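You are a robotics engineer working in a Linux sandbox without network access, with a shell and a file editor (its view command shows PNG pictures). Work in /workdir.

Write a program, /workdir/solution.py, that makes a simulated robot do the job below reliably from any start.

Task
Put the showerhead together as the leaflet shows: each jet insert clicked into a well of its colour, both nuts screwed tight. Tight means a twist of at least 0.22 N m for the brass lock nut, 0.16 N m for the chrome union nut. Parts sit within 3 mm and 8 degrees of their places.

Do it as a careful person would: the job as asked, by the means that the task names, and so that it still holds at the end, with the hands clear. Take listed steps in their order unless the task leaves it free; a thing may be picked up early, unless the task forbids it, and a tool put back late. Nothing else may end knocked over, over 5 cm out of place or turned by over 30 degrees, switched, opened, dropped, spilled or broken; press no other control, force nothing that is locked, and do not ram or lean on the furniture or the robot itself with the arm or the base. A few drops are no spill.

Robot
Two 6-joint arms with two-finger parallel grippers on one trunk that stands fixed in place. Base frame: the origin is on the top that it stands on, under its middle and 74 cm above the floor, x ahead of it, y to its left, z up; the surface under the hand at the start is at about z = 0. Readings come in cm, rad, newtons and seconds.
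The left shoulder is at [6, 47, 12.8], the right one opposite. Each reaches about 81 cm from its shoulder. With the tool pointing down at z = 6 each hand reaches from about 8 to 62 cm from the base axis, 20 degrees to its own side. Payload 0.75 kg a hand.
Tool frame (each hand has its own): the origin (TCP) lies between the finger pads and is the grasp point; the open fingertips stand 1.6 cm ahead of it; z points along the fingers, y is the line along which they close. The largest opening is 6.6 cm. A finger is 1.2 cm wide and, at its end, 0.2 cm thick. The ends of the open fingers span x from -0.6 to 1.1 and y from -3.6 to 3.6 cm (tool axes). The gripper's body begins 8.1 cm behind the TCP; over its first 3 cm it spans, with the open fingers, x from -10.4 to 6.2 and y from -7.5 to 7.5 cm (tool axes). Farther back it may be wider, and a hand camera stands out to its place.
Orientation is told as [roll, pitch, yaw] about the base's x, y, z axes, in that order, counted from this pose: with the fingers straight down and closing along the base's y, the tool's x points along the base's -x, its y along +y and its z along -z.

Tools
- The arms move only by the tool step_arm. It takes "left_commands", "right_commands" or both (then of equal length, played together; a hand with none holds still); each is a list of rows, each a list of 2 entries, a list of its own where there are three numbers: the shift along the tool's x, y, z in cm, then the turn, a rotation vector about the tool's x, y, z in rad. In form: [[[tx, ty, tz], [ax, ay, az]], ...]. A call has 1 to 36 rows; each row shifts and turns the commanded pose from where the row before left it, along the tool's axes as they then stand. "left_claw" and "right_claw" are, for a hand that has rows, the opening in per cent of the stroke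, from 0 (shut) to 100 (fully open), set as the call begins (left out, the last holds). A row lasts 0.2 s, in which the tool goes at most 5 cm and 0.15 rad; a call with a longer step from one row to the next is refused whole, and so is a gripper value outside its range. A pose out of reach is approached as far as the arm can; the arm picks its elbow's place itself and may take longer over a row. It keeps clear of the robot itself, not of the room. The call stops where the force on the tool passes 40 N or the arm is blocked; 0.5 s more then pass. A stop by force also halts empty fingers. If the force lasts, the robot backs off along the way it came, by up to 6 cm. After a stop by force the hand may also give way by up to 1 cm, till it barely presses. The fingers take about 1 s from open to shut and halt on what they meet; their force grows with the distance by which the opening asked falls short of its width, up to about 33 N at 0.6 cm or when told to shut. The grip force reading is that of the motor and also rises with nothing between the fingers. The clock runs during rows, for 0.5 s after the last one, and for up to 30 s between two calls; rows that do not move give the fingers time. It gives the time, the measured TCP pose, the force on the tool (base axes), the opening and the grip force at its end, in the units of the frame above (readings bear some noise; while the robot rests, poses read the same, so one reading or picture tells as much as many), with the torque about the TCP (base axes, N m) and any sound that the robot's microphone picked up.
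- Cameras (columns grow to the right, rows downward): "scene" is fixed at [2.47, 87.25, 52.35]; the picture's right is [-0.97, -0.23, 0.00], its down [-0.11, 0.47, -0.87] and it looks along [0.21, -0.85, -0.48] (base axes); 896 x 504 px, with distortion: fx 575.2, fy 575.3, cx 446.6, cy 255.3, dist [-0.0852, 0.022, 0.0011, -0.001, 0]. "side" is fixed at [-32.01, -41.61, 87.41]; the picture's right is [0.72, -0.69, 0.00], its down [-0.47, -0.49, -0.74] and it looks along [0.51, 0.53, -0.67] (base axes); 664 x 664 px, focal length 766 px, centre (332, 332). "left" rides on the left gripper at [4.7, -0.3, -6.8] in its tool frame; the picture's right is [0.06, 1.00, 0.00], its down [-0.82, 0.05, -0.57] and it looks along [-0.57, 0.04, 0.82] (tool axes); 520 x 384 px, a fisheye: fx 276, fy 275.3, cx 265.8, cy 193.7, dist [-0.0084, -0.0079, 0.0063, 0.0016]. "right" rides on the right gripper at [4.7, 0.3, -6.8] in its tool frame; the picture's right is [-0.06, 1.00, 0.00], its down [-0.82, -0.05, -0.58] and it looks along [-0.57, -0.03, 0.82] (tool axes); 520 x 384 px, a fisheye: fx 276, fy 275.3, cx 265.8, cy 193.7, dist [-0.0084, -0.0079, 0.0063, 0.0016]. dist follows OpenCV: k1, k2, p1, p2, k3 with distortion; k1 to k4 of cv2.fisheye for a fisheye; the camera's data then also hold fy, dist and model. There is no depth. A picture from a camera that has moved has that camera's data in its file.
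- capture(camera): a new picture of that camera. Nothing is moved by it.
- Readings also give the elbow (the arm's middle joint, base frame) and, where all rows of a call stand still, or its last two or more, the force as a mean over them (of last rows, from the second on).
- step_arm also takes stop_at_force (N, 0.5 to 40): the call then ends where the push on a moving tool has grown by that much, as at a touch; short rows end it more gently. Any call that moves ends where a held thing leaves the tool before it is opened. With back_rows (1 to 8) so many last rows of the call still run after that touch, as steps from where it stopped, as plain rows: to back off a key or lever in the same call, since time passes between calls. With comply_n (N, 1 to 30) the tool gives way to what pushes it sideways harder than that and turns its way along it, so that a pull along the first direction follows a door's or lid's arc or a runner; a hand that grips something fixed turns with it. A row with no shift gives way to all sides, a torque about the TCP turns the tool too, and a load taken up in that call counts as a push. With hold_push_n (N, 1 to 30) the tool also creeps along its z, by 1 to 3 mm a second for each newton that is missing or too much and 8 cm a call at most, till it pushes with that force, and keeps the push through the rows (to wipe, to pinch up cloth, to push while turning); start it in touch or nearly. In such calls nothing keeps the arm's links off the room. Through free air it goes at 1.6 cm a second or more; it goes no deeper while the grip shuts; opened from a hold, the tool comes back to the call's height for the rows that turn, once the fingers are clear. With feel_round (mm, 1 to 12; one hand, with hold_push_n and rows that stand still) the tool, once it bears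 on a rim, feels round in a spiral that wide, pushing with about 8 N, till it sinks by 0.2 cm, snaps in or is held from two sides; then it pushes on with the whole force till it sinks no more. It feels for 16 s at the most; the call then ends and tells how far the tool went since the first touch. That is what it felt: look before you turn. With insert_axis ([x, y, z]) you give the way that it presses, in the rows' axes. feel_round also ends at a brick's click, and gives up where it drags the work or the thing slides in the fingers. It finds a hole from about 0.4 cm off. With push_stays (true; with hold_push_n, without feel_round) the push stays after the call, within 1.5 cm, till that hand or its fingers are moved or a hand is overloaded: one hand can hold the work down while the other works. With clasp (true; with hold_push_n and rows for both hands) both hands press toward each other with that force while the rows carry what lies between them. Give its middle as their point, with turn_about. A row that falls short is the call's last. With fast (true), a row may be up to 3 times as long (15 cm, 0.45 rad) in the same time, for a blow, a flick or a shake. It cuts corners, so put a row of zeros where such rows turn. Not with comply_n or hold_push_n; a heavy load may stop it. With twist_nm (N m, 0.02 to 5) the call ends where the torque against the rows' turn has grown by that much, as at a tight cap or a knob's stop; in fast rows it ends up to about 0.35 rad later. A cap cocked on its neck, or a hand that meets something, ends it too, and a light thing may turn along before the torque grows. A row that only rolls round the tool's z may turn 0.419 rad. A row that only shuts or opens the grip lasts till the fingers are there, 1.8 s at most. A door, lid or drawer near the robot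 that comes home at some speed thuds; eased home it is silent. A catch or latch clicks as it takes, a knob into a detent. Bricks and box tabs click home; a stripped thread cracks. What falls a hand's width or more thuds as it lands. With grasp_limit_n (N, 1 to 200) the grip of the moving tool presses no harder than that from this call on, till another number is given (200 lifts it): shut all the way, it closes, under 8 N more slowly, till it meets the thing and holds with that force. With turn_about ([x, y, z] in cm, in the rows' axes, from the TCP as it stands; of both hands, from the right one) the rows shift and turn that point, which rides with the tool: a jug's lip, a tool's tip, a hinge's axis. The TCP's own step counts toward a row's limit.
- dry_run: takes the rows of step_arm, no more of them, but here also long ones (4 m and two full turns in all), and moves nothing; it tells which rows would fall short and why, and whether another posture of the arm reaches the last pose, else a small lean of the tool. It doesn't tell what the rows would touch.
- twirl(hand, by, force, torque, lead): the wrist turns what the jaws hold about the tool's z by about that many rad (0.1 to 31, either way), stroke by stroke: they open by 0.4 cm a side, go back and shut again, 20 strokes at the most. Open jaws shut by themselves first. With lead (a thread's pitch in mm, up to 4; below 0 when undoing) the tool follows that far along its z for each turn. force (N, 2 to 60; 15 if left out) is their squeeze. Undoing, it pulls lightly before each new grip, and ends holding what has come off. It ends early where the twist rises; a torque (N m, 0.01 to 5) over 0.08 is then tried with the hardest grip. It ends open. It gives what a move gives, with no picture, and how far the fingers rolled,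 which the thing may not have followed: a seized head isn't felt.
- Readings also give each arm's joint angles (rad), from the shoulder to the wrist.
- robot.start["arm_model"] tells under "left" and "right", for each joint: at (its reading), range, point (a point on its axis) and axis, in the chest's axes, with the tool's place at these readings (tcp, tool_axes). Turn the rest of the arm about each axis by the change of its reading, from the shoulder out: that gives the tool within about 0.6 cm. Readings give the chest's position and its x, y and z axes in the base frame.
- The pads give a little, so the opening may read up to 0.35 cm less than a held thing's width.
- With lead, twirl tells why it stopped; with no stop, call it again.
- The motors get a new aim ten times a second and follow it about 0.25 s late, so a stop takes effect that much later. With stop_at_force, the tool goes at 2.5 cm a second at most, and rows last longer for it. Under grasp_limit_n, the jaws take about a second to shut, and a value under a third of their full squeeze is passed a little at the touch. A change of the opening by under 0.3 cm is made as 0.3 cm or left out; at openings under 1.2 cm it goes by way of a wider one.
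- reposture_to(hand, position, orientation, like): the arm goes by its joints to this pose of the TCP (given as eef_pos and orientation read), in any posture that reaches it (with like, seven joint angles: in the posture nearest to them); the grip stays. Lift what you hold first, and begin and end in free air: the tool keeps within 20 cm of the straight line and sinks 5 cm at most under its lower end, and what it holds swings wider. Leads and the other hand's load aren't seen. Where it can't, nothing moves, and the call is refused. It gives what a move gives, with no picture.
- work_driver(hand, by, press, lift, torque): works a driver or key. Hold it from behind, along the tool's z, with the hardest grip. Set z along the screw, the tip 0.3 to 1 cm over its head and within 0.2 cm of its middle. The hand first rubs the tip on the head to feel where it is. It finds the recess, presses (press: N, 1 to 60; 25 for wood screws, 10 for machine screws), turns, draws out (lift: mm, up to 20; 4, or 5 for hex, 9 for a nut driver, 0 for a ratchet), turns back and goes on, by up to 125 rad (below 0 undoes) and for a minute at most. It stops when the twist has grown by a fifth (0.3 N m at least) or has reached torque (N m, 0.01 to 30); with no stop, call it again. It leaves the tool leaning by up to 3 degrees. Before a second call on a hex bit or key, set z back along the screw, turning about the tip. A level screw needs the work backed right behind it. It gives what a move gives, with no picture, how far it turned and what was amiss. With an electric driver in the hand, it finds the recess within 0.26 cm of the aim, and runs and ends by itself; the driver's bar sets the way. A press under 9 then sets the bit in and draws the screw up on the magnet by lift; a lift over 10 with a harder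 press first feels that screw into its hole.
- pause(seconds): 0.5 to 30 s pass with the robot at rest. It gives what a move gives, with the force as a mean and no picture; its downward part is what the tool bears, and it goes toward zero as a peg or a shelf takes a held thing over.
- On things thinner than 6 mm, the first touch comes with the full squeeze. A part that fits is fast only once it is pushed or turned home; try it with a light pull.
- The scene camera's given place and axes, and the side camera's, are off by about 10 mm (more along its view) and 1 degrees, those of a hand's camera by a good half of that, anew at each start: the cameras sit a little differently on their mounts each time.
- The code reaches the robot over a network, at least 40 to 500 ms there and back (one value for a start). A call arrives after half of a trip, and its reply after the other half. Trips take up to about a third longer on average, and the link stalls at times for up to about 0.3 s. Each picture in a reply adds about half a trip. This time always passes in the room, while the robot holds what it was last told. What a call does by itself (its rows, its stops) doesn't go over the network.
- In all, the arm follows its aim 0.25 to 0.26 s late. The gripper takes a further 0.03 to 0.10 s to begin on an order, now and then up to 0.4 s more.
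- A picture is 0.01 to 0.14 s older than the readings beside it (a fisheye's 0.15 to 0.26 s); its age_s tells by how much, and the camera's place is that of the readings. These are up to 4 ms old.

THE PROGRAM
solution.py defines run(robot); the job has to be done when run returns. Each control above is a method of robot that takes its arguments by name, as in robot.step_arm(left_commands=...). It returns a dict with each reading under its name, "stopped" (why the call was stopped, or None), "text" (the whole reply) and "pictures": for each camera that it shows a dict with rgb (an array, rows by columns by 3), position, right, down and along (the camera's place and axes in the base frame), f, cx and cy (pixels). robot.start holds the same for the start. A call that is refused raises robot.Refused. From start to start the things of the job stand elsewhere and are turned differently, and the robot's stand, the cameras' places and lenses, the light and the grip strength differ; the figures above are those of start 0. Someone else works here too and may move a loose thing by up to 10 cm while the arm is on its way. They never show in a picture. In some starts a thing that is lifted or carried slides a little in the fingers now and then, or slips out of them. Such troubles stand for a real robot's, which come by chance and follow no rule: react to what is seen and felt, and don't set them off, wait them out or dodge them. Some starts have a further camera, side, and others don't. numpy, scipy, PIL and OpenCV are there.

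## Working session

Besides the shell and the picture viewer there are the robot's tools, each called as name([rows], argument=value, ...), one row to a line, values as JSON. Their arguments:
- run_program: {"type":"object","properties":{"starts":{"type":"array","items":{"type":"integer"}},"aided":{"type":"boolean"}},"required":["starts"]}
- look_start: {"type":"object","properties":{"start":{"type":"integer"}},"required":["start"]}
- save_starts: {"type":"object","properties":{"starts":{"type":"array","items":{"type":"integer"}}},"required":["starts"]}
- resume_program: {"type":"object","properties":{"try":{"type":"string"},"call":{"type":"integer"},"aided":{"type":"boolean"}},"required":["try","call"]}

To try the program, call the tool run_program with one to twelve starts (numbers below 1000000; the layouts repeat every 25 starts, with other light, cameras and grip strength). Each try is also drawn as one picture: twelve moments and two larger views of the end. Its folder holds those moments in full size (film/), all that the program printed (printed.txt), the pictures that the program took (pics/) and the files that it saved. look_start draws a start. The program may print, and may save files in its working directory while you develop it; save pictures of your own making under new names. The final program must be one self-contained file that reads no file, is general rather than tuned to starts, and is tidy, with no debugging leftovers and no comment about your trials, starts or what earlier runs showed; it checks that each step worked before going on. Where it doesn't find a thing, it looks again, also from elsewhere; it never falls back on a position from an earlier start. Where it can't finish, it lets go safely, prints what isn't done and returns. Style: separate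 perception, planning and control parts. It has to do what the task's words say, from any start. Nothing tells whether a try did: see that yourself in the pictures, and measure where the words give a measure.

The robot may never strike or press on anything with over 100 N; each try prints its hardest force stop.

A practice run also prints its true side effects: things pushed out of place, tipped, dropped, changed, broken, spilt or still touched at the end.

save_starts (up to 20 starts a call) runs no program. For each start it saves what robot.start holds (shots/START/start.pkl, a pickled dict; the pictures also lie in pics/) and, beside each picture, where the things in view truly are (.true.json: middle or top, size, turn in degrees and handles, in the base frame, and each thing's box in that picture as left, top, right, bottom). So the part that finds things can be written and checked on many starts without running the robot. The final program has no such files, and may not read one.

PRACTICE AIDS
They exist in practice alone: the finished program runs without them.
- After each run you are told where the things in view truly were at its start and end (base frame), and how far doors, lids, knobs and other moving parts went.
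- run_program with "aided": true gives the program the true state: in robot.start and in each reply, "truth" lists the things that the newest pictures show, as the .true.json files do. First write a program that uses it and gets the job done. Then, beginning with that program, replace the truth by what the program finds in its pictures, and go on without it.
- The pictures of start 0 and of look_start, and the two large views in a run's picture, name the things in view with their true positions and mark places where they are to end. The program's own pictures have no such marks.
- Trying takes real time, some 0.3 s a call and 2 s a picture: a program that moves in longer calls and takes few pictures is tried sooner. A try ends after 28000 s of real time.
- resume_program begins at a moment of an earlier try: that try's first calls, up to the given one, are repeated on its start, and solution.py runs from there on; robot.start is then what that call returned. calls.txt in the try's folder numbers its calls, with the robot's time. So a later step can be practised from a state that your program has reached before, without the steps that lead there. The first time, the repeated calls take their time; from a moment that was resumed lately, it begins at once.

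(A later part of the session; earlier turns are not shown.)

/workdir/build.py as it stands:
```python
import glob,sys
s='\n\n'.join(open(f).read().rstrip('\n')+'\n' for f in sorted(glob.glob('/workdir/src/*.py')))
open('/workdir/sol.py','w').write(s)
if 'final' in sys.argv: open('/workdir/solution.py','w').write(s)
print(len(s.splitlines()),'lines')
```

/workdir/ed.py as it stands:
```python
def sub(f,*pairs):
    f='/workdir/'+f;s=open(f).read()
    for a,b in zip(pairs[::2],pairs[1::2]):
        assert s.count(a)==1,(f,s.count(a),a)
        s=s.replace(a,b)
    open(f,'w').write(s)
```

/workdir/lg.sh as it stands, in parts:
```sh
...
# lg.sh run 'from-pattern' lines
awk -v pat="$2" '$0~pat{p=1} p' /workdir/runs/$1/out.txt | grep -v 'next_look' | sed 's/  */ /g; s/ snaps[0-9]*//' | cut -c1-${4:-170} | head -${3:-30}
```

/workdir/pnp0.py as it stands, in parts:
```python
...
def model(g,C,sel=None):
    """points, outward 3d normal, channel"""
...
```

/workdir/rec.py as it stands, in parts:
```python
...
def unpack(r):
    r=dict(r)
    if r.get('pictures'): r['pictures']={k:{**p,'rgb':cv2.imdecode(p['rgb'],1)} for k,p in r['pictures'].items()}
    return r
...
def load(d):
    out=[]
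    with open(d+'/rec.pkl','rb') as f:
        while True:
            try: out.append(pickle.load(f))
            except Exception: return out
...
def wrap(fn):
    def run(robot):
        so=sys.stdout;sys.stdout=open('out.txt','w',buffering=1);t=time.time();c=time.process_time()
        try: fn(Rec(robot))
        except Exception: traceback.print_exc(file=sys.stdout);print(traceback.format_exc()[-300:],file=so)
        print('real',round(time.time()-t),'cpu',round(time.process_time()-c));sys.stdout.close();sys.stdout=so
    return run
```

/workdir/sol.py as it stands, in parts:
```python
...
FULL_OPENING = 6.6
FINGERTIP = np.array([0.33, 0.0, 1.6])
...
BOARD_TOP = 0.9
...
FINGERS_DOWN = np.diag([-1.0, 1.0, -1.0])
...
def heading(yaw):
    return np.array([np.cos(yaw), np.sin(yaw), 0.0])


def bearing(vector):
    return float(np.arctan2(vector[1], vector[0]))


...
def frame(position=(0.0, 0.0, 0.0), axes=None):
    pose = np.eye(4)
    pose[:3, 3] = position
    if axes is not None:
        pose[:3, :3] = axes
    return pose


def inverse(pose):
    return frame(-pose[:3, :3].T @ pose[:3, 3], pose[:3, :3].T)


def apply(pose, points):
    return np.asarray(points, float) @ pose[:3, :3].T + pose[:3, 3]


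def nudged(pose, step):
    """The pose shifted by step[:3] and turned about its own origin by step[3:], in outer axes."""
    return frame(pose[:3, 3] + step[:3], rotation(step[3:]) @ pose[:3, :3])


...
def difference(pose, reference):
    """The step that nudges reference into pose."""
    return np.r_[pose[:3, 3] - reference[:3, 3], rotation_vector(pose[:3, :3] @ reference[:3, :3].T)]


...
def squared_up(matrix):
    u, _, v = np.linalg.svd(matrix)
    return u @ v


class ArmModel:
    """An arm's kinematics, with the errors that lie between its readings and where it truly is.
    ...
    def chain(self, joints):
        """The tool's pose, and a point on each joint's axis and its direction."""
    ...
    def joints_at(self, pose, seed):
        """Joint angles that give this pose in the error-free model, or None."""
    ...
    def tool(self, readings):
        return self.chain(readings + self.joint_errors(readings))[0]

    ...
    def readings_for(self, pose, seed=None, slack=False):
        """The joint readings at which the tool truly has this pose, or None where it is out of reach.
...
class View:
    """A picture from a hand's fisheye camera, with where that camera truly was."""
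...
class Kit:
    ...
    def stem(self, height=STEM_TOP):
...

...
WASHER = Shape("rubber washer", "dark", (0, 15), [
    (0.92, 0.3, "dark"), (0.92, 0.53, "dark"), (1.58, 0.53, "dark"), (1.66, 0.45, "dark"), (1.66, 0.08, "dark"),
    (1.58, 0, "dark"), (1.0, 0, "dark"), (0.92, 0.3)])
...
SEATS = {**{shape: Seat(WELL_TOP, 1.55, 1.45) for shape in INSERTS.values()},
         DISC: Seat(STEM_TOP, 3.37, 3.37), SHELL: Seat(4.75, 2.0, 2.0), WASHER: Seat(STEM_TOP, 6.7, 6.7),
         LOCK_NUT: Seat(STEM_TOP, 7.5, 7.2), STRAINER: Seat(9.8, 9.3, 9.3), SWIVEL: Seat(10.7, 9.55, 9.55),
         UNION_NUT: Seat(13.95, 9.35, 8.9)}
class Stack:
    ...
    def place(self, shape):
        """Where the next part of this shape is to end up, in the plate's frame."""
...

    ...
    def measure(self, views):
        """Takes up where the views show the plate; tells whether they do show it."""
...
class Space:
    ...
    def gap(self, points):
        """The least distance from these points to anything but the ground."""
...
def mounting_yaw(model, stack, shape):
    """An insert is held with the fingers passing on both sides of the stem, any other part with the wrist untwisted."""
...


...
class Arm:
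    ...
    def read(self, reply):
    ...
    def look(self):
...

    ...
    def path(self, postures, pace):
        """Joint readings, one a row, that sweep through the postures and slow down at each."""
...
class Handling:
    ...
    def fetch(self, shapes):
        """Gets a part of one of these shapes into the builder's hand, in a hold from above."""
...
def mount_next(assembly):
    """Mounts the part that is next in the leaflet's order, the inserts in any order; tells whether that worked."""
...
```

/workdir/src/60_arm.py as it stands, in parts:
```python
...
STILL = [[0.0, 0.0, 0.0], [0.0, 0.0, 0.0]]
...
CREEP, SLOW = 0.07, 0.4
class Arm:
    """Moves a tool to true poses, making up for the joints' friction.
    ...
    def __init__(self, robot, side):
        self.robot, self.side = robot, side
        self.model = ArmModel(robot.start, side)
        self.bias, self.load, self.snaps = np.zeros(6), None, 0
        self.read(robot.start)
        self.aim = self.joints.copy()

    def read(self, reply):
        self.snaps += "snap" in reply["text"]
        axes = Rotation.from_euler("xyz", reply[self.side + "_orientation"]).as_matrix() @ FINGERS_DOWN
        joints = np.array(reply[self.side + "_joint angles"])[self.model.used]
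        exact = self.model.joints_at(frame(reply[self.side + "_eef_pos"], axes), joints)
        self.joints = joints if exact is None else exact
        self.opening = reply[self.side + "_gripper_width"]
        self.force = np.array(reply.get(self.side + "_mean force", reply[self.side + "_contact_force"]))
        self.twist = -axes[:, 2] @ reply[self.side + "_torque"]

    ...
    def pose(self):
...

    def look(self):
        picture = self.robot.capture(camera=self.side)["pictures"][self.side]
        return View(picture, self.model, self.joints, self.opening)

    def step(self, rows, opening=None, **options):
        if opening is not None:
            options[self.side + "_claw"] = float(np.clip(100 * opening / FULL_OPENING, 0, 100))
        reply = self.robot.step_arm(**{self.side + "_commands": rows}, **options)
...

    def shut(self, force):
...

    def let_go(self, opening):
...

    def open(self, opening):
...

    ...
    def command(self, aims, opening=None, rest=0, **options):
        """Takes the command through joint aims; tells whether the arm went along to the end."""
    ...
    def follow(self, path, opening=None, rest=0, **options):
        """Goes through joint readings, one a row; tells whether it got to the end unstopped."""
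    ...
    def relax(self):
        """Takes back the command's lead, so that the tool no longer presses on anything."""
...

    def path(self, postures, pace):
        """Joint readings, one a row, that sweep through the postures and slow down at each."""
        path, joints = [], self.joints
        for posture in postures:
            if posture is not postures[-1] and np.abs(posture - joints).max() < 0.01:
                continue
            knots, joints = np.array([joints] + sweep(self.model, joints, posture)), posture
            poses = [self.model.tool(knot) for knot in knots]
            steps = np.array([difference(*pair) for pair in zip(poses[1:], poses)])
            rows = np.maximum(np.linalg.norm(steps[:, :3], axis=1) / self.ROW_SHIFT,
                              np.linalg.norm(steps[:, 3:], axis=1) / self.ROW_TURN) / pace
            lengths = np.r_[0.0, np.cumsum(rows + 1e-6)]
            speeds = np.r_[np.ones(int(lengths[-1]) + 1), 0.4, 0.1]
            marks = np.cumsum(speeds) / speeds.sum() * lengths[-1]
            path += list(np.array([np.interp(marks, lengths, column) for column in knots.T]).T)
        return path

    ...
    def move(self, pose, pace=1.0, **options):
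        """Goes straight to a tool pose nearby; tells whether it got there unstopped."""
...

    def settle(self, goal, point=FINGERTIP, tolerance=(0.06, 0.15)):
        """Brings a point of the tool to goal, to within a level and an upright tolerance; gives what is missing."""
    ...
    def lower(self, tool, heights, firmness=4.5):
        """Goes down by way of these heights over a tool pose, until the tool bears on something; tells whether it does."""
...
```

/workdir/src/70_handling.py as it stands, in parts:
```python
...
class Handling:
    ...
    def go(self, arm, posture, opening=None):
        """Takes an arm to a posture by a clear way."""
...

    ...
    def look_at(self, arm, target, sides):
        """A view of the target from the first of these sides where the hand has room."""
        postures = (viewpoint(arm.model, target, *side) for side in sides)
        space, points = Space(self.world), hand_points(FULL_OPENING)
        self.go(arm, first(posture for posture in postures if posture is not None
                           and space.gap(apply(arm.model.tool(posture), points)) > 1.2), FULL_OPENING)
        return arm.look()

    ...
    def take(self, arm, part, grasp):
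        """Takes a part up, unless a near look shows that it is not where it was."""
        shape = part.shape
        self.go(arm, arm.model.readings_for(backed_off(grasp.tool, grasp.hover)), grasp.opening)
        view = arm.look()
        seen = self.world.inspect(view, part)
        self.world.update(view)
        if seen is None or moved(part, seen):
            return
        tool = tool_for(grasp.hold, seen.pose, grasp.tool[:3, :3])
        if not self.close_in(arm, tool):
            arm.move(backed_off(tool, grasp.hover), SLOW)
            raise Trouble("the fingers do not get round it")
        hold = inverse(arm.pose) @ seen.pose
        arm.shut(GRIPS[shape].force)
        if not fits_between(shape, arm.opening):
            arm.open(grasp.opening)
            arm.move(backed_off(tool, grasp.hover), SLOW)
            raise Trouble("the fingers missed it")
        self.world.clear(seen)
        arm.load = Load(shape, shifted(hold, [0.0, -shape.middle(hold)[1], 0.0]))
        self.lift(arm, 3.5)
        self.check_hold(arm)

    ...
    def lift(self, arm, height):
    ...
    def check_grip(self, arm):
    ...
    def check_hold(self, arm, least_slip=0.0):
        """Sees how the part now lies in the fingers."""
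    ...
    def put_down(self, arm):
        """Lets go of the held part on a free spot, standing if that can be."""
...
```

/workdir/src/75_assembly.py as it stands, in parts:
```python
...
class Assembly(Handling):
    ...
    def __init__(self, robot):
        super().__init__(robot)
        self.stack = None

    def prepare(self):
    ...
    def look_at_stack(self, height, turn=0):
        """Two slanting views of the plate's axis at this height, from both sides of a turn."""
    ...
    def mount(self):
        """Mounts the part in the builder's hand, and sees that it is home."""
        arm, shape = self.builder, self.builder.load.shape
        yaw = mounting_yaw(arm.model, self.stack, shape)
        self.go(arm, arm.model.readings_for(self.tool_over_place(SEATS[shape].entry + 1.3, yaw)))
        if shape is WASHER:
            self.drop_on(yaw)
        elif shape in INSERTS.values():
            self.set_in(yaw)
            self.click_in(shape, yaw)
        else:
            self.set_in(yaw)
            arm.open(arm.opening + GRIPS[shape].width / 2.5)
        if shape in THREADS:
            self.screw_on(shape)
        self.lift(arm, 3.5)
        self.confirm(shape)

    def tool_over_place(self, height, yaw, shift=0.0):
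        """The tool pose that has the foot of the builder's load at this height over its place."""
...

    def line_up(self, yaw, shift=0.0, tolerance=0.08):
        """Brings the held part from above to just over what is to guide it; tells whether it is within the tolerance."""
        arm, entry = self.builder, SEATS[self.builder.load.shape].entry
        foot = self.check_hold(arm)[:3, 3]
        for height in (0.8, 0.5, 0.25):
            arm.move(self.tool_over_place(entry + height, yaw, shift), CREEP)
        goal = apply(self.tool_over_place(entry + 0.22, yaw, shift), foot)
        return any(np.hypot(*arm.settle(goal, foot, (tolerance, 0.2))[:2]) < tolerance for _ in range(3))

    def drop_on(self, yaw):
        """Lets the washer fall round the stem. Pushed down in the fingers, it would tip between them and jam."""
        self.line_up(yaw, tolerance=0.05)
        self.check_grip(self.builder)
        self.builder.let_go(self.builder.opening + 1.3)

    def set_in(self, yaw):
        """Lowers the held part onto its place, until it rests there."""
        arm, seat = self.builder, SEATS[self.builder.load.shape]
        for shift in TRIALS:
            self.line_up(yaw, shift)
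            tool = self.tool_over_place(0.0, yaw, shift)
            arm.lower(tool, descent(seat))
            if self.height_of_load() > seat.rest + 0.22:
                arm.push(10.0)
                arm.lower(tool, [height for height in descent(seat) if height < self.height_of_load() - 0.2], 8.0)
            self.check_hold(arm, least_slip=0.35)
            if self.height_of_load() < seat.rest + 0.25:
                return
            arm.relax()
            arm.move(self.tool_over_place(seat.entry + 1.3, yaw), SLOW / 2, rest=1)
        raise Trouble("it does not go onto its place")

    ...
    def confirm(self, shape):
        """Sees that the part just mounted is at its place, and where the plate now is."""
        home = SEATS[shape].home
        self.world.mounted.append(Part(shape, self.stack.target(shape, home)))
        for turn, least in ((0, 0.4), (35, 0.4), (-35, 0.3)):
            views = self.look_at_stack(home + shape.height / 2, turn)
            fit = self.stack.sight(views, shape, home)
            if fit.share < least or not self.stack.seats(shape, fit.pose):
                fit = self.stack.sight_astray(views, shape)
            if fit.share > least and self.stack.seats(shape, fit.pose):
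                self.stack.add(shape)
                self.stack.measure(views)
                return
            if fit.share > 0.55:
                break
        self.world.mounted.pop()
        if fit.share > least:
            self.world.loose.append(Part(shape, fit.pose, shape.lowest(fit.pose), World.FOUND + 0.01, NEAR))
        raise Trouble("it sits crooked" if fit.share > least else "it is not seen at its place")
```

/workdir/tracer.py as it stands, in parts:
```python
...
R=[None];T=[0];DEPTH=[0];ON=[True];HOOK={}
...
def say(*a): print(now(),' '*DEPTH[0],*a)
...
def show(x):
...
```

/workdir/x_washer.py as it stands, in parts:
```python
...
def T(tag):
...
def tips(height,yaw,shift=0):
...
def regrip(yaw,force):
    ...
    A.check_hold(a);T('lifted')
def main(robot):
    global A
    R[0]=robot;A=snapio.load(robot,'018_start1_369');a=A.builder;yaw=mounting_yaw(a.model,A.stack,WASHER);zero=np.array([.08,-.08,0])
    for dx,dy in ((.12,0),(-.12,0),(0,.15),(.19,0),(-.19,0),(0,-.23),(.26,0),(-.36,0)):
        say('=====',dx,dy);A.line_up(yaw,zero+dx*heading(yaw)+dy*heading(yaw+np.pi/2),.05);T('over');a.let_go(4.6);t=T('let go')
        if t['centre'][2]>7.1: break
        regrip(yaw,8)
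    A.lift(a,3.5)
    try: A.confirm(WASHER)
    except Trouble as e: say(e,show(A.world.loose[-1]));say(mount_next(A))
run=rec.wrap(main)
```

```bash
cd /workdir && cat > t_creep.py <<'E'
import sys;sys.path.insert(0,'/workdir')
import rec,snapio,numpy as np,cv2
from sol import *
np.set_printoptions(precision=2,suppress=True,linewidth=200)
A=snapio.load(None,'018_start1_369');a=A.builder
for d in ('019_start1','020_start1'):
  L=rec.load('runs/'+d);last=None
  for n,(name,kw,r) in enumerate(L[:64 if d<'02' else 66]):
    if name=='step_arm':
        before=a.pose;a.read(r);still=not np.any(kw['left_commands'][-1]);t=r['time_s']
        if not np.any(kw['left_commands']): print(n,'  still call: tip moved',apply(a.pose,FINGERTIP)-apply(before,FINGERTIP))
    if name=='capture' and n>2:
        v=a.look.__func__(type('X',(),dict(robot=type('Y',(),dict(capture=lambda s,camera:rec.unpack(r)))(),side='left',model=a.model,joints=a.joints,opening=a.opening))())
        print(n,'capture after','still' if still else 'move ',apply(v.tool,FINGERTIP)-apply(a.pose,FINGERTIP),(1e3*(v.readings-a.joints)).round(1))
E
python3 t_creep.py | sed 's/  */ /g'
```

```text
11 capture after move [-0.09 0.06 0.03] [ 0.5 -2.8 3.5 0.5 0.5 -0.3]
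13 capture after still [-0.1 0.05 0.03] [ 1.2 -2.6 3.2 -0.4 0.8 -0.3]
14 still call: tip moved [ 0.02 -0.02 0.02]
15 capture after still [-0.1 0.06 0.02] [ 0.2 -2.9 4. 1.5 0.2 -1.6]
19 still call: tip moved [ 0.01 0.03 -0.08]
25 capture after move [-0.03 0.04 0.04] [-0.3 -1.9 1.6 0.7 0.4 -1.2]
26 capture after move [-0.03 0.03 0.07] [-0.2 -2.5 1.4 0.6 0.4 -1.2]
31 capture after move [-0.07 0.07 0.01] [ 0. -2.7 3.8 0.8 -0.1 -1.7]
33 capture after still [-0.1 0.06 0.03] [ 0.5 -3.3 4.2 1.1 -0.2 0.2]
34 still call: tip moved [ 0.02 -0.03 0.02]
35 capture after still [-0.1 0.06 0.03] [ 0.5 -2.1 2.5 1. 1.8 -0. ]
46 still call: tip moved [-0.03 0.04 -0.02]
52 capture after move [-0.1 0.03 0.04] [ 1. -3.3 4. 0.5 -0.8 0.1]
53 capture after move [-0.09 0.03 0.07] [ 1. -3.9 3.8 0.4 -0.7 0.1]
58 capture after move [-0.07 0.09 0.04] [-0.3 -2.2 2.1 0.6 2.7 -1.4]
60 capture after still [-0.1 0.06 0.01] [ 0.8 -3.1 4.3 0.1 -0.4 -0.3]
61 still call: tip moved [ 0.01 -0.03 -0.02]
62 capture after still [-0.1 0.07 0.01] [ 0.8 -3.4 4.8 -0.1 -0.7 0.5]
5 capture after move [-0.1 0.09 0.01] [ 0.7 -3.7 5.7 -0.4 -1. -0. ]
6 still call: tip moved [ 0.05 0.14 -0.28]
7 capture after still [-0.09 0.06 0.01] [ 0.5 -2.3 3.5 0.2 0.5 0.2]
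11 still call: tip moved [ 0. 0.04 -0.08]
17 capture after move [-0.06 0.07 0.04] [-0. -2. 1.8 0.3 1.9 -1. ]
18 capture after move [-0.05 0.05 0.08] [ 0.1 -2.4 1. 0.3 2.4 -0.8]
19 capture after move [-0.07 0.04 0.12] [ 0.6 -3.1 0.9 0.1 2.6 -0.4]
23 capture after move [-0.07 0.08 0.05] [ 0.3 -2.8 2.9 -0.2 1.4 -0.6]
24 still call: tip moved [-0.05 -0.07 0.02]
25 capture after still [-0.07 0.08 0.03] [-0.1 -3.2 4.1 0.6 -0.2 -0.3]
29 capture after still [-0.09 0.09 0.03] [ 0. -3.7 4.2 0.1 0.7 -1. ]
31 capture after still [-0.09 0.08 0.02] [ 0.8 -2.5 2.8 -0. 1.9 -0.6]
34 capture after still [-0.09 0.07 0.01] [ 0.5 -3.1 3.2 2.5 0.5 -2.1]
42 still call: tip moved [-0.05 -0. -0. ]
45 capture after still [-0.1 0.09 0.07] [ 1.5 -4.3 3.6 -0.6 1.8 0.7]
48 capture after still [-0.08 0.09 0.01] [ 0.3 -2.8 4.1 -0. 0.3 0.3]
59 still call: tip moved [0.16 0.1 0.05]
63 capture after still [-0.08 0.07 0.04] [ 1.4 -3.1 3.1 -1.3 1. 0.7]
65 capture after still [-0.09 0.07 0.01] [ 0.2 -2.8 3.7 0.2 0.6 -1.1]
```

```bash
cd /workdir && cat > t_creep2.py <<'E'
import sys;sys.path.insert(0,'/workdir')
import rec,numpy as np
from sol import *
np.set_printoptions(precision=3,suppress=True,linewidth=200)
for d in ('018_start0','018_start1','018_start8','018_start12','018_start13','017_start5'):
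  L=rec.load('runs/'+d);st=L[0][2]
  for side in('left','right'):
    M=ArmModel(st,side);D=[];last=st
    for name,kw,r in L[1:]:
        if name=='step_arm': last=r;still=side+'_commands' not in kw or not np.any(kw[side+'_commands'][-1])
        if name=='capture' and kw['camera']==side and still:
            p=r['pictures'][side];cam=frame(p['position'],squared_up(np.array([p['right'],p['down'],p['along']]).T))
            e=frame(last[side+'_eef_pos'],Rotation.from_euler('xyz',last[side+'_orientation']).as_matrix()@FINGERS_DOWN)
            t=cam@inverse(M.given_seat);q=np.array(last[side+'_joint angles'])[M.used];k=M.chain(q)[0]
            D.append(np.r_[difference(t,e),e[:3,:3].T@difference(t,e)[:3],difference(k,e),difference(k,t)])
    D=np.array(D);print(d,side,len(D),'pic-eef',D[:,:3].mean(0),D[:,:3].std(0),'rot',1e3*D[:,3:6].mean(0).round(4),'| fk-eef',D[:,9:12].mean(0),D[:,9:12].std(0))
print(last['text'][:600]);print({k:v for k,v in p.items() if k!='rgb'})
E
python3 t_creep2.py | sed 's/  */ /g'
```

```text
018_start0 left 149 pic-eef [-0.024 -0.112 0.028] [0.019 0.016 0.016] rot [-1.5 1.7 -0.2] | fk-eef [-0.003 -0.003 0.001] [0.027 0.026 0.028]
018_start0 right 74 pic-eef [-0.049 -0.02 -0.012] [0.018 0.016 0.014] rot [-1.1 1.6 -0.4] | fk-eef [-0.011 -0.006 -0.004] [0.024 0.023 0.027]
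018_start1 left 188 pic-eef [-0.079 0.071 0.023] [0.017 0.016 0.019] rot [ 0.9 0.7 -0.6] | fk-eef [ 0.002 -0.004 -0.006] [0.026 0.023 0.029]
018_start1 right 50 pic-eef [-0.029 0.011 -0.043] [0.029 0.024 0.017] rot [ 1.2 1. -0.8] | fk-eef [-0.003 -0.003 -0.018] [0.025 0.022 0.023]
018_start8 left 109 pic-eef [-0.031 0.099 0.03 ] [0.015 0.018 0.017] rot [ 0.5 -1. -0.2] | fk-eef [ 0.009 0.003 -0.01 ] [0.029 0.025 0.03 ]
018_start8 right 21 pic-eef [ 0.025 0.053 -0.005] [0.016 0.015 0.016] rot [ 0.8 -1. -0.1] | fk-eef [0.003 0.013 0.002] [0.031 0.021 0.03 ]
018_start12 left 184 pic-eef [ 0.031 -0.083 0.031] [0.019 0.016 0.015] rot [-0.8 0.4 -0.8] | fk-eef [-0.009 -0.001 0.008] [0.028 0.022 0.03 ]
018_start12 right 53 pic-eef [-0.013 -0.031 -0. ] [0.015 0.014 0.018] rot [-0.5 0.5 -1.1] | fk-eef [-0.016 -0.002 0.007] [0.022 0.019 0.031]
018_start13 left 194 pic-eef [ 0.13 -0.033 0.029] [0.017 0.017 0.021] rot [ 0.3 -2.2 0.8] | fk-eef [-0.014 -0.021 0.007] [0.025 0.024 0.03 ]
018_start13 right 66 pic-eef [ 0.04 -0.038 -0.01 ] [0.02 0.018 0.018] rot [ 0.6 -2.1 0.7] | fk-eef [-0.018 -0.016 -0.01 ] [0.019 0.028 0.028]
017_start5 left 109 pic-eef [-0.077 0.02 0.031] [0.017 0.017 0.017] rot [-0.3 -0.9 2.2] | fk-eef [-0.015 -0.014 -0.01 ] [0.025 0.024 0.033]
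017_start5 right 23 pic-eef [-0.018 0.052 -0.001] [0.015 0.011 0.014] rot [ 0.1 -0.8 2.1] | fk-eef [ 0.001 -0. 0.005] [0.027 0.026 0.031]
time_s: 1481.3
left_eef_pos: [29.39, 46.46, 21.0]
left_orientation: [-0.047, -0.017, -0.002]
left_contact_force: [1.5, -0.3, 0.7]
left_torque: [0.01, -0.08, 0.0]
left_gripper_width: 6.59
left_finger_force: 0.0
left_joint angles: [-0.017, -0.424, 0.0, 2.049, 0.047, 1.499, -0.023]
left_elbow: [-0.92, 46.91, 42.59]
right_eef_pos: [29.47, -46.47, 21.7]
right_orientation: [0.037, -0.024, -0.091]
right_contact_force: [0.0, 0.2, -1.0]
right_torque: [0.01, -0.04, 0.0]
right_gripper_width: 5.68
right_finger_force: 0.0
right_joint angles: [-0.005, -0.428, 0.0, 2.028, 0.033, 1.515, 0.082]
right_elbow: [-
{'position': array([22.84, -8.52, 15.47]), 'right': array([-0.836, 0.548, 0.021]), 'down': array([0.464, 0.687, 0.559]), 'along': array([ 0.292, 0.478, -0.829]), 'f': 276.0, 'cx': 265.8, 'cy': 193.7, 'fy': 275.3, 'dist': array([-0.008, -0.008, 0.006, 0.002]), 'model': 'fisheye', 'age_s': 0.212}
```

```bash
cd /workdir
python3 - <<'E'
from ed import sub
sub('src/60_arm.py',
'''        self.bias, self.load, self.snaps = np.zeros(6), None, 0
''','''        self.bias, self.load, self.snaps, self.offsets = np.zeros(6), None, 0, []
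''',
'''        exact = self.model.joints_at(frame(reply[self.side + "_eef_pos"], axes), joints)
''','''        self.reported = frame(reply[self.side + "_eef_pos"], axes)
        exact = self.model.joints_at(nudged(self.reported, np.median(self.offsets or [np.zeros(6)], axis=0)), joints)
''',
'''    def look(self):
        picture = self.robot.capture(camera=self.side)["pictures"][self.side]
        return View(picture, self.model, self.joints, self.opening)
''','''    def look(self):
        """A view from the hand. Its readings lie a little off those of the moves, which are made to agree with it."""
        view = View(self.robot.capture(camera=self.side)["pictures"][self.side], self.model, self.joints, self.opening)
        self.offsets.append(difference(self.model.chain(view.readings)[0], self.reported))
        self.joints = view.readings
        return view
''',
'''    def path(self, postures, pace):''','''    def come_to_rest(self):
        """Takes the command to the middle of the joints' play, where none of them is about to slip."""
        middle = self.joints + self.bias
        self.command([self.aim + share * (middle - self.aim) for share in (0.3, 0.65, 1.0)], rest=2)

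    def path(self, postures, pace):''')
sub('src/75_assembly.py',
'''        self.stack = None
''','''        self.stack, self.plate_in_doubt, self.drop_shift = None, False, np.zeros(3)
''',
'''        yaw = mounting_yaw(arm.model, self.stack, shape)
''','''        if self.plate_in_doubt:
            self.stack.measure(self.look_at_stack(SEATS[shape].entry + 3.0))
        yaw, self.plate_in_doubt = mounting_yaw(arm.model, self.stack, shape), True
''',
'''                self.stack.measure(views)
                return
''','''                self.plate_in_doubt = not self.stack.measure(views)
                return
''',
'''    def line_up(self, yaw, shift=0.0, tolerance=0.08):
        """Brings the held part from above to just over what is to guide it; tells whether it is within the tolerance."""
        arm, entry = self.builder, SEATS[self.builder.load.shape].entry
        foot = self.check_hold(arm)[:3, 3]
        for height in (0.8, 0.5, 0.25):
            arm.move(self.tool_over_place(entry + height, yaw, shift), CREEP)
        goal = apply(self.tool_over_place(entry + 0.22, yaw, shift), foot)
        return any(np.hypot(*arm.settle(goal, foot, (tolerance, 0.2))[:2]) < tolerance for _ in range(3))

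    def drop_on(self, yaw):
        """Lets the washer fall round the stem. Pushed down in the fingers, it would tip between them and jam."""
        self.line_up(yaw, tolerance=0.05)
        self.check_grip(self.builder)
        self.builder.let_go(self.builder.opening + 1.3)
''','''    def come_over(self, yaw, shift):
        """Brings the held part down to just over what is to guide it; gives its foot's goal and place in the hand."""
        arm, entry = self.builder, SEATS[self.builder.load.shape].entry
        foot = self.check_hold(arm)[:3, 3]
        for height in (0.8, 0.5, 0.25):
            arm.move(self.tool_over_place(entry + height, yaw, shift), CREEP)
        return apply(self.tool_over_place(entry + 0.22, yaw, shift), foot), foot

    def drop_on(self, yaw):
        """Lets the washer fall round the stem. Pushed down in the fingers, it would tip between them and jam."""
        arm = self.builder
        goal, foot = self.come_over(yaw, self.drop_shift)
        for _ in range(8):
            arm.come_to_rest()
            miss = goal - apply(arm.pose, foot)
            if np.hypot(*miss[:2]) < 0.045 and abs(miss[2]) < 0.22:
                break
            arm.settle(goal, foot, (0.04, 0.2))
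        self.check_grip(arm)
        arm.let_go(arm.opening + 1.3)
''',
'''            self.line_up(yaw, shift)
''','''            arm.settle(*self.come_over(yaw, shift), (0.08, 0.2))
''',
'''        if fit.share > least:
            self.world.loose''','''        if fit.share > least:
            self.drop_shift = 0.5 * self.drop_shift - 0.07 * heading(bearing(fit.pose[:3, 2])) * (shape is WASHER)
            self.world.loose''')
sub('src/70_handling.py',
'''space.gap(apply(arm.model.tool(posture), points)) > 1.2), FULL_OPENING)''','''space.gap(apply(arm.model.tool(posture), points)) > 1.2), None if arm.load else FULL_OPENING)''',
'''        hold = inverse(arm.pose) @ seen.pose
''','''        if shape is WASHER and seen.level < self.world.kit.place[2] + BOARD_TOP + 0.3:
            arm.lower(tool, (-0.15, -0.3, -0.45), 3.0)
            arm.relax()
        hold = inverse(arm.pose) @ seen.pose
''')
s=open('x_washer.py').read()
s=s[:s.index('def main(')]+'''def main(robot):
    global A
    R[0]=robot;A=snapio.load(robot,'018_start1_369');a=A.builder;yaw=mounting_yaw(a.model,A.stack,WASHER)
    A.plate_in_doubt=False
    for x in A.arms: x.offsets=[]
    a.step([STILL]*2) if setattr(a,'reported',None) is None else 0
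    a.look();a.look()
    for dx,dy in ((0,0),(.07,0),(-.07,0),(0,.08),(0,-.08),(.13,0),(-.13,0),(0,.2)):
        say('=====',dx,dy);A.drop_shift=dx*heading(yaw)+dy*heading(yaw+np.pi/2);A.drop_on(yaw);t=T('let go')
        if t['centre'][2]>7.1:
            A.lift(a,3.5);A.drop_shift=np.zeros(3);A.plate_in_doubt=True
            try: A.confirm(WASHER)
            except Trouble as e:
                say(e,show(A.world.loose[-1]))
                if not mount_next(A): return
            A.world.mounted.pop();A.stack.parts.pop();A.go(a,a.model.readings_for(tips(10.5,yaw)),4.6)
        regrip(yaw,8);A.stack.measure(A.look_at_stack(11.3));A.go(a,a.model.readings_for(A.tool_over_place(9.6,yaw)))
    # washer from flat ground
    A.put_down(a);say(mount_next(A))
run=rec.wrap(main)
'''
open('x_washer.py','w').write(s)
E
python3 build.py; cp x_washer.py solution.py
```

```text
2138 lines
```

resume_program(try="018_start1", call=369, aided=true)

```text
start 1: the program ran to its end; ended at 2363 s after 686 calls; force stops 0; side effects: none; picture: runs/021_start1/film.png
truly, at the start (base frame, cm): spreader disc middle [38.6, 39.5, 1.8], turned -59.0 degrees; back shell middle [39.2, -11.5, 3.3], turned -90.0 degrees; rubber washer middle [41.5, 22.5, 2.1], turned -90.0 degrees; red strainer middle [7.7, 23.9, 0.7], turned -35.0 degrees; brass swivel middle [28.8, 46.7, 1.1], turned 8.0 degrees; orange jet insert middle [14.1, 2.9, 1.0], turned 118.0 degrees; green jet insert middle [28.0, -2.5, 1.9], turned -90.0 degrees; orange jet insert middle [18.4, -1.9, 1.4], turned -167.0 degrees; green jet insert middle [21.6, -19.2, 1.9], turned -70.0 degrees; orange jet insert middle [20.8, 14.4, 1.9], turned -24.0 degrees; green jet insert middle [20.7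, 9.6, 1.9], turned 164.0 degrees; brass lock nut middle [26.3, 35.9, 2.2], turned 174.0 degrees; chrome union nut middle [23.4, 23.5, 2.5], turned -178.0 degrees; orange t-shirt middle [35.6, 61.8, 3.2], its own corners (two of the hem, then the upper outer ends) [[36.0, 53.9, 0.1], [35.2, 61.1, 0.1], [45.4, 66.7, 0.1], [27.9, 56.3, 0.1]], the middle of its top edge [37.9, 70.2, 0.5], 20% lying open; face plate middle [33.1, 10.0, 4.6], turned -90.0 degrees; blue work board middle [33.0, 10.0, 1.1], turned -90.0 degrees
truly, at the end (base frame, cm): back shell middle [34.1, 10.2, 4.4], turned -54.0 degrees; rubber washer middle [34.1, 10.2, 7.0], turned 143.0 degrees; red strainer middle [7.7, 23.9, 0.7], turned -35.0 degrees; brass swivel middle [28.8, 46.7, 1.1], turned 8.0 degrees; brass lock nut middle [26.3, 35.9, 2.2], turned 174.0 degrees; chrome union nut middle [23.4, 23.5, 2.5], turned -178.0 degrees; face plate middle [33.1, 10.2, 4.6], turned -89.0 degrees; blue work board middle [33.0, 10.0, 1.1], turned -90.0 degrees; showerhead leaflet middle [60.8, 4.0, 13.3], turned -92.0 degrees; blue cartridge middle [26.0, 16.5, -17.7], turned -90.0 degrees; red scrap tray middle [20.0, 6.5, -19.8], turned -90.0 degrees; brown cartridge middle [14.0, 16.5, -17.7], turned -90.0 degrees; basin tap middle [19.4, 31.5, -15.2], turned -90.0 degrees; green work board middle [20.0, 31.5, -21.5], turned -90.0 degrees
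```

```bash
cd /workdir && cat runs/021_start1/out.txt | sed 's/  */ /g; s/ snaps[0-9]*//' | grep -v 'shut\|lifted\|fit_held' | cut -c1-150 | head -60
```

```text
[3 t0] ===== 0 0
[12 t0] TRUE let go ([34.0, 10.1, 7.0], 0, -107.0) shell [34.0, 10.1, 4.4] tip[33.76 10.2 8.84] F[ 0.74 -1.18 -0.15] o4.53
[27 t869] measure -> True [33.91 10.21 0.04] yaw0.1
[28 t899] ===== 0.07 0
[44 t927] settle -> [ 0.06 -0.08 0.13]
[51 t927] TRUE let go ([34.1, 10.1, 7.9], 20, -108.0) shell [34.0, 10.1, 4.4] tip[33.96 10.1 8.96] F[ 0.05 0.19 -0.72] o4.53
[57 t927] sight -> <fit [33.89 10.22 7.66] t18.7 share0.74> err[-0.16 0.05 0.01] T20
[57 t927] it sits crooked <rubber washer [33.94 10.15 7.91] t19 h-57 s0.56 d19 err[-0.16 0.05 0.01] T20>
[57 t927] take <rubber washer [33.94 10.15 7.91] t19 h-57 s0.56 d19 err[-0.16 0.05 0.01] T20><grasp c0.8 L slant-0 tilt19 yaw-57>
[59 t927] inspect -> <rubber washer [33.97 10.15 7.9 ] t14 h-42 s0.67 d11 err[-0.13 0.05 -0. ] T20>
[64 t968] settle -> [ 0.02 -0.01 0.15]
[68 t971] mount rubber washer P[33.91 10.21 6.74]
[72 t971] measure -> True [33.92 10.24 0.05] yaw0.1
[88 t971] sight -> <fit [33.94 10.2 7.67] t19.9 share0.73> err[-0.23 0.06 0.01] T20
[88 t971] mount TROUBLE it sits crooked
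rubber washer: it sits crooked
[88 t971] take <rubber washer [33.87 10.26 7.92] t22 h136 s0.56 d19 err[-0.23 0.06 0.02] T20><grasp c1.2 L slant-0 tilt22 yaw136>
[90 t971] inspect -> <rubber washer [33.87 10.28 7.86] t18 h131 s0.73 d11 err[-0.23 0.08 -0.04] T20>
[97 t1041] mount rubber washer P[33.92 10.24 6.75]
[102 t1041] measure -> True [33.96 10.29 0.03] yaw0.1
[115 t1041] sight -> <fit [34. 10.33 6.67] t2.3 share0.59> err[-0.21 0.03 -0.07] T0
[115 t1041] measure -> True [33.95 10.29 0.05] yaw0.1
[122 t1109] step -> stopped in row 3 (left hand): the held thing left the tool; the commanded pose is now the measured one foot[33.85 10.48 6.87] F[ 0
[131 t1109] measure -> True [33.92 10.18 0.06] yaw0.1
[132 t1135] ===== -0.07 0
[151 t1135] TRUE let go ([34.1, 10.1, 8.0], 22, 78.0) shell [34.1, 10.1, 4.4] tip[33.63 10.53 9. ] F[ 1.09 -1.3 0.4 ] o4.47
[157 t1135] sight -> <fit [33.94 10.12 7.69] t21.2 share0.72> err[-0.22 0.09 -0.06] T22
[157 t1135] it sits crooked <rubber washer [33.87 10.19 7.93] t21 h130 s0.56 d19 err[-0.23 0.09 -0.07] T22>
[157 t1135] take <rubber washer [33.87 10.19 7.93] t21 h130 s0.56 d19 err[-0.23 0.09 -0.07] T22><grasp c1.1 L slant-0 tilt21 yaw-50>
[159 t1135] inspect -> <rubber washer [33.91 10.2 7.95] t25 h131 s0.77 d11 err[-0.19 0.1 -0.05] T22>
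[166 t1196] mount rubber washer P[33.92 10.18 6.76]
[170 t1196] measure -> True [33.92 10.17 0.06] yaw0.1
[183 t1196] sight -> <fit [33.96 10.15 6.68] t3.1 share0.65> err[-0.16 0.06 -0.06] T0
[183 t1196] measure -> True [33.9 10.17 0.05] yaw0.1
[192 t1262] settle -> [0.05 0.01 0.15]
[204 t1266] measure -> True [33.99 10.1 0.05] yaw0.1
[205 t1296] ===== 0 0.08
[212 t1296] TRUE let go ([34.2, 10.1, 7.0], 0, 79.0) shell [34.1, 10.0, 4.4] tip[34.03 10.16 8.57] F[ 1.27 -1.76 0.2 ] o4.49
[230 t1321] measure -> True [34.01 10.09 0.06] yaw0.1
[231 t1351] ===== 0 -0.08
[244 t1373] settle -> [ 0.02 -0.03 0.14]
[247 t1373] TRUE let go ([34.3, 10.0, 7.0], 0, 82.0) shell [34.2, 10.0, 4.4] tip[34. 9.97 8.58] F[-0.77 0.79 -0.31] o4.47
[251 t1386] settle -> [ 0.03 -0.04 0.12]
[263 t1390] measure -> True [33.91 10.08 0.03] yaw0.1
[264 t1419] ===== 0.13 0
[275 t1419] TRUE let go ([34.1, 10.0, 7.9], 18, 82.0) shell [34.1, 10.1, 4.4] tip[33.84 10.13 8.59] F[-0.4 0.42 -0.14] o4.47
[281 t1419] sight -> <fit [33.94 10.11 7.65] t17.5 share0.76> err[-0.18 0.03 -0. ] T18
[281 t1419] it sits crooked <rubber washer [33.92 10.03 7.9 ] t18 h-107 s0.56 d19 err[-0.18 0.03 0. ] T18>
[281 t1419] take <rubber washer [33.92 10.03 7.9 ] t18 h-107 s0.56 d19 err[-0.18 0.03 0. ] T18><grasp c0.9 L slant-0 tilt18 yaw-107>
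[283 t1419] inspect -> <rubber washer [33.92 10.02 7.86] t14 h-98 s0.66 d11 err[-0.18 0.02 -0.04] T18>
[288 t1468] settle -> [-0.02 0. 0.13]
[292 t1472] mount rubber washer P[33.91 10.08 6.73]
[296 t1472] measure -> True [33.84 10.17 0.07] yaw0.1
[309 t1514] settle -> [-0.03 -0.02 -0.12]
[317 t1514] sight -> <fit [33.83 10.13 7.71] t17.8 share0.77> err[-0.16 0.11 0.06] T19
[317 t1514] mount TROUBLE it sits crooked
rubber washer: it sits crooked
[317 t1514] take <rubber washer [33.84 10.22 7.96] t19 h87 s0.56 d19 err[-0.16 0.12 0.06] T19><grasp c0.8 L slant-0 tilt19 yaw87>
[319 t1514] inspect -> <rubber washer [33.86 10.29 8.03] t10 h63 s0.77 d11 err[-0.14 0.19 0.13] T19>
[326 t1549] mount rubber washer P[33.83 10.18 6.77]
```

```bash
cd /workdir && cat runs/021_start1/out.txt | sed 's/  */ /g; s/ snaps[0-9]*//' | grep -v 'shut\|lifted\|fit_held\|settle\|inspect\|take\|measure' | cut -c1-150 | tail -32
```

```text
[383 t1645] it sits crooked <rubber washer [33.81 10.22 7.97] t23 h145 s0.56 d19 err[-0.19 0.12 -0.03] T21>
[393 t1706] mount rubber washer P[33.87 10.19 6.76]
[414 t1706] sight -> <fit [33.89 10.23 6.65] t2.8 share0.62> err[-0.22 0.13 -0.09] T0
[434 t1812] ===== 0 0.2
[458 t1841] TRUE let go ([34.3, 10.3, 8.0], 34, 151.0) shell [34.1, 10.2, 4.4] tip[34.2 10.21 8.81] F[ 0.45 -0.59 -0.04] o4.53
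[464 t1841] sight -> <fit [33.94 10.1 7.32] t12.6 share0.38> err[-0.32 -0.17 -0.43] T34
[464 t1841] it sits crooked <rubber washer [34.07 10.33 7.99] t33 h34 s0.56 d19 err[-0.23 0.03 -0.01] T34>
[476 t1886] mount rubber washer P[33.92 10.24 6.75]
[496 t1886] sight -> <fit [33.95 10.26 7.72] t19.5 share0.71> err[-0.23 0.03 -0.03] T20
[496 t1886] mount TROUBLE it sits crooked
rubber washer: it sits crooked
[512 t1966] mount rubber washer P[33.89 10.24 6.74]
[533 t2002] sight -> <fit [33.93 10.18 6.66] t2.3 share0.62> err[-0.18 0.09 -0.07] T0
[550 t2064] put_down foot[34.1 10.18 9.76] F[ 0.5 -0.8 0.8] o3.17
[557 t2080] lower -> True foot[35.91 25.12 0.93] F[-2.54 1.79 8.26] o3.17
[568 t2101] lower -> True tip[35.86 25.12 0.98] F[-2.24 1.51 13.99] o4.75
rubber washer: the rubber washer slipped out of the fingers
[572 t2111] next_look -> (left, [34.97 22.11 0.96]) missing 1
[574 t2111] look_closely <rubber washer [35.74 25.15 1.45] t10 h84 s0.76 d25 err[-0.36 0.15 0.25] T0>
[584 t2138] lower -> True tip[35.75 25.05 0.97] F[-1.96 0.11 14.37] o4.82
[589 t2144] mount rubber washer P[34.05 10.18 6.75]
[613 t2144] sight -> <fit [33.99 10.13 7.53] t13.0 share0.71> err[-0.16 0.07 -0.02] T14
[613 t2144] mount TROUBLE it sits crooked
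rubber washer: it sits crooked
[622 t2214] mount rubber washer P[34.05 10.18 6.75]
[651 t2214] sight -> <fit [33.97 10.29 7.6 ] t15.5 share0.74> err[-0.19 0.07 -0.04] T16
[651 t2214] mount TROUBLE it sits crooked
rubber washer: it sits crooked
[660 t2300] mount rubber washer P[33.95 10.26 6.73]
[686 t2345] sight -> <fit [33.96 10.26 6.67] t2.6 share0.59> err[-0.15 0.07 -0.06] T0
[686 t2345] True
real 1892 cpu 33
```

```bash
cd /workdir && python3 - <<'E'
s=open('x_washer.py').read()
s=s[:s.index('def main(')]+'''def twist_on(yaw,shift,amp):
    a=A.builder;goal,foot=A.come_over(yaw,shift);a.settle(goal,foot,(.05,.2));T('over')
    for top,bottom in ((8.5,7.7),(7.7,6.75)):
        path=[]
        n=32 if top>8 else 16
        for k in range(1,n+1):
            q=a.model.readings_for(A.tool_over_place(top+(bottom-top)*k/n,yaw,shift),a.joints,slack=True)
            q[5]+=amp*2/np.pi*np.arcsin(np.sin(2*np.pi*k/16));path.append(q)
        a.follow(path,rest=1);t=T(f'down {bottom}')
        if t['tilt']>15: return False
    return True
def main(robot):
    global A
    R[0]=robot;A=snapio.load(robot,'018_start1_369');a=A.builder;yaw=mounting_yaw(a.model,A.stack,WASHER)
    A.plate_in_doubt=False
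    for x in A.arms: x.offsets=[]
    a.step([STILL]*2) if setattr(a,'reported',None) is None else 0
    a.look();a.look();a.shut(200)
    L=[(200,.4,0,0),(200,.4,.15,0),(200,.4,-.15,0),(200,.4,.1,.15),(200,0,.12,0),(200,0,-.12,0),(8,.4,.12,0),(8,.4,-.12,0),(200,.4,.22,0),(200,.4,-.22,0)]
    for k,(f,amp,dx,dy) in enumerate(L):
        say('=====',f,amp,dx,dy);ok=twist_on(yaw,dx*heading(yaw)+dy*heading(yaw+np.pi/2),amp);a.open(4.6);t=T('let go')
        if k+1==len(L): return
        if t['centre'][2]>7.1:
            A.lift(a,3.5);A.plate_in_doubt=True
            try: A.confirm(WASHER)
            except Trouble as e:
                A.fetch([WASHER]);a.shut(L[k+1][0])
        else: regrip(yaw,L[k+1][0])
        A.stack.measure(A.look_at_stack(11.3));A.go(a,a.model.readings_for(A.tool_over_place(9.6,yaw)))
run=rec.wrap(main)
'''
open('x_washer.py','w').write(s)
E
cp x_washer.py solution.py
```

```text
(no output)
```

resume_program(try="018_start1", call=369, aided=true)

```text
start 1: the program ran to its end; ended at 1181 s after 157 calls; force stops 0; side effects: none; picture: runs/022_start1/film.png
truly, at the start (base frame, cm): spreader disc middle [38.6, 39.5, 1.8], turned -59.0 degrees; back shell middle [39.2, -11.5, 3.3], turned -90.0 degrees; rubber washer middle [41.5, 22.5, 2.1], turned -90.0 degrees; red strainer middle [7.7, 23.9, 0.7], turned -35.0 degrees; brass swivel middle [28.8, 46.7, 1.1], turned 8.0 degrees; orange jet insert middle [14.1, 2.9, 1.0], turned 118.0 degrees; green jet insert middle [28.0, -2.5, 1.9], turned -90.0 degrees; orange jet insert middle [18.4, -1.9, 1.4], turned -167.0 degrees; green jet insert middle [21.6, -19.2, 1.9], turned -70.0 degrees; orange jet insert middle [20.8, 14.4, 1.9], turned -24.0 degrees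; green jet insert middle [20.7, 9.6, 1.9], turned 164.0 degrees; brass lock nut middle [26.3, 35.9, 2.2], turned 174.0 degrees; chrome union nut middle [23.4, 23.5, 2.5], turned -178.0 degrees; orange t-shirt middle [35.6, 61.8, 3.2], its own corners (two of the hem, then the upper outer ends) [[36.0, 53.9, 0.1], [35.2, 61.1, 0.1], [45.4, 66.7, 0.1], [27.9, 56.3, 0.1]], the middle of its top edge [37.9, 70.2, 0.5], 20% lying open; face plate middle [33.1, 10.0, 4.6], turned -90.0 degrees; blue work board middle [33.0, 10.0, 1.1], turned -90.0 degrees
truly, at the end (base frame, cm): back shell middle [34.1, 10.1, 4.4], turned -55.0 degrees; rubber washer middle [34.4, 9.9, 8.0], turned -106.0 degrees; red strainer middle [7.7, 23.9, 0.7], turned -35.0 degrees; brass swivel middle [28.8, 46.7, 1.1], turned 8.0 degrees; brass lock nut middle [26.3, 35.9, 2.2], turned 174.0 degrees; chrome union nut middle [23.4, 23.5, 2.5], turned -178.0 degrees; face plate middle [33.1, 10.1, 4.6], turned -89.0 degrees; blue work board middle [33.0, 10.0, 1.1], turned -90.0 degrees; showerhead leaflet middle [60.8, 4.0, 13.3], turned -92.0 degrees; blue cartridge middle [26.0, 16.5, -17.7], turned -90.0 degrees; red scrap tray middle [20.0, 6.5, -19.8], turned -90.0 degrees; brown cartridge middle [14.0, 16.5, -17.7], turned -90.0 degrees; basin tap middle [19.4, 31.5, -15.2], turned -90.0 degrees; green work board middle [20.0, 31.5, -21.5], turned -90.0 degrees
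m(WASHER)
         ~~~~~~~~~^^^^^^^^
  File "/workdir/sol.py", line 2101, in confirm
    self.drop_shift = 0.5 * self.drop_shift - 0.07 * heading(bearing(fit.pose[:3, 2])) * (shape is WASHER)
                            ^^^^^^^^^^^^^^^
AttributeError: 'Assembly' object has no attribute 'drop_shift'
```

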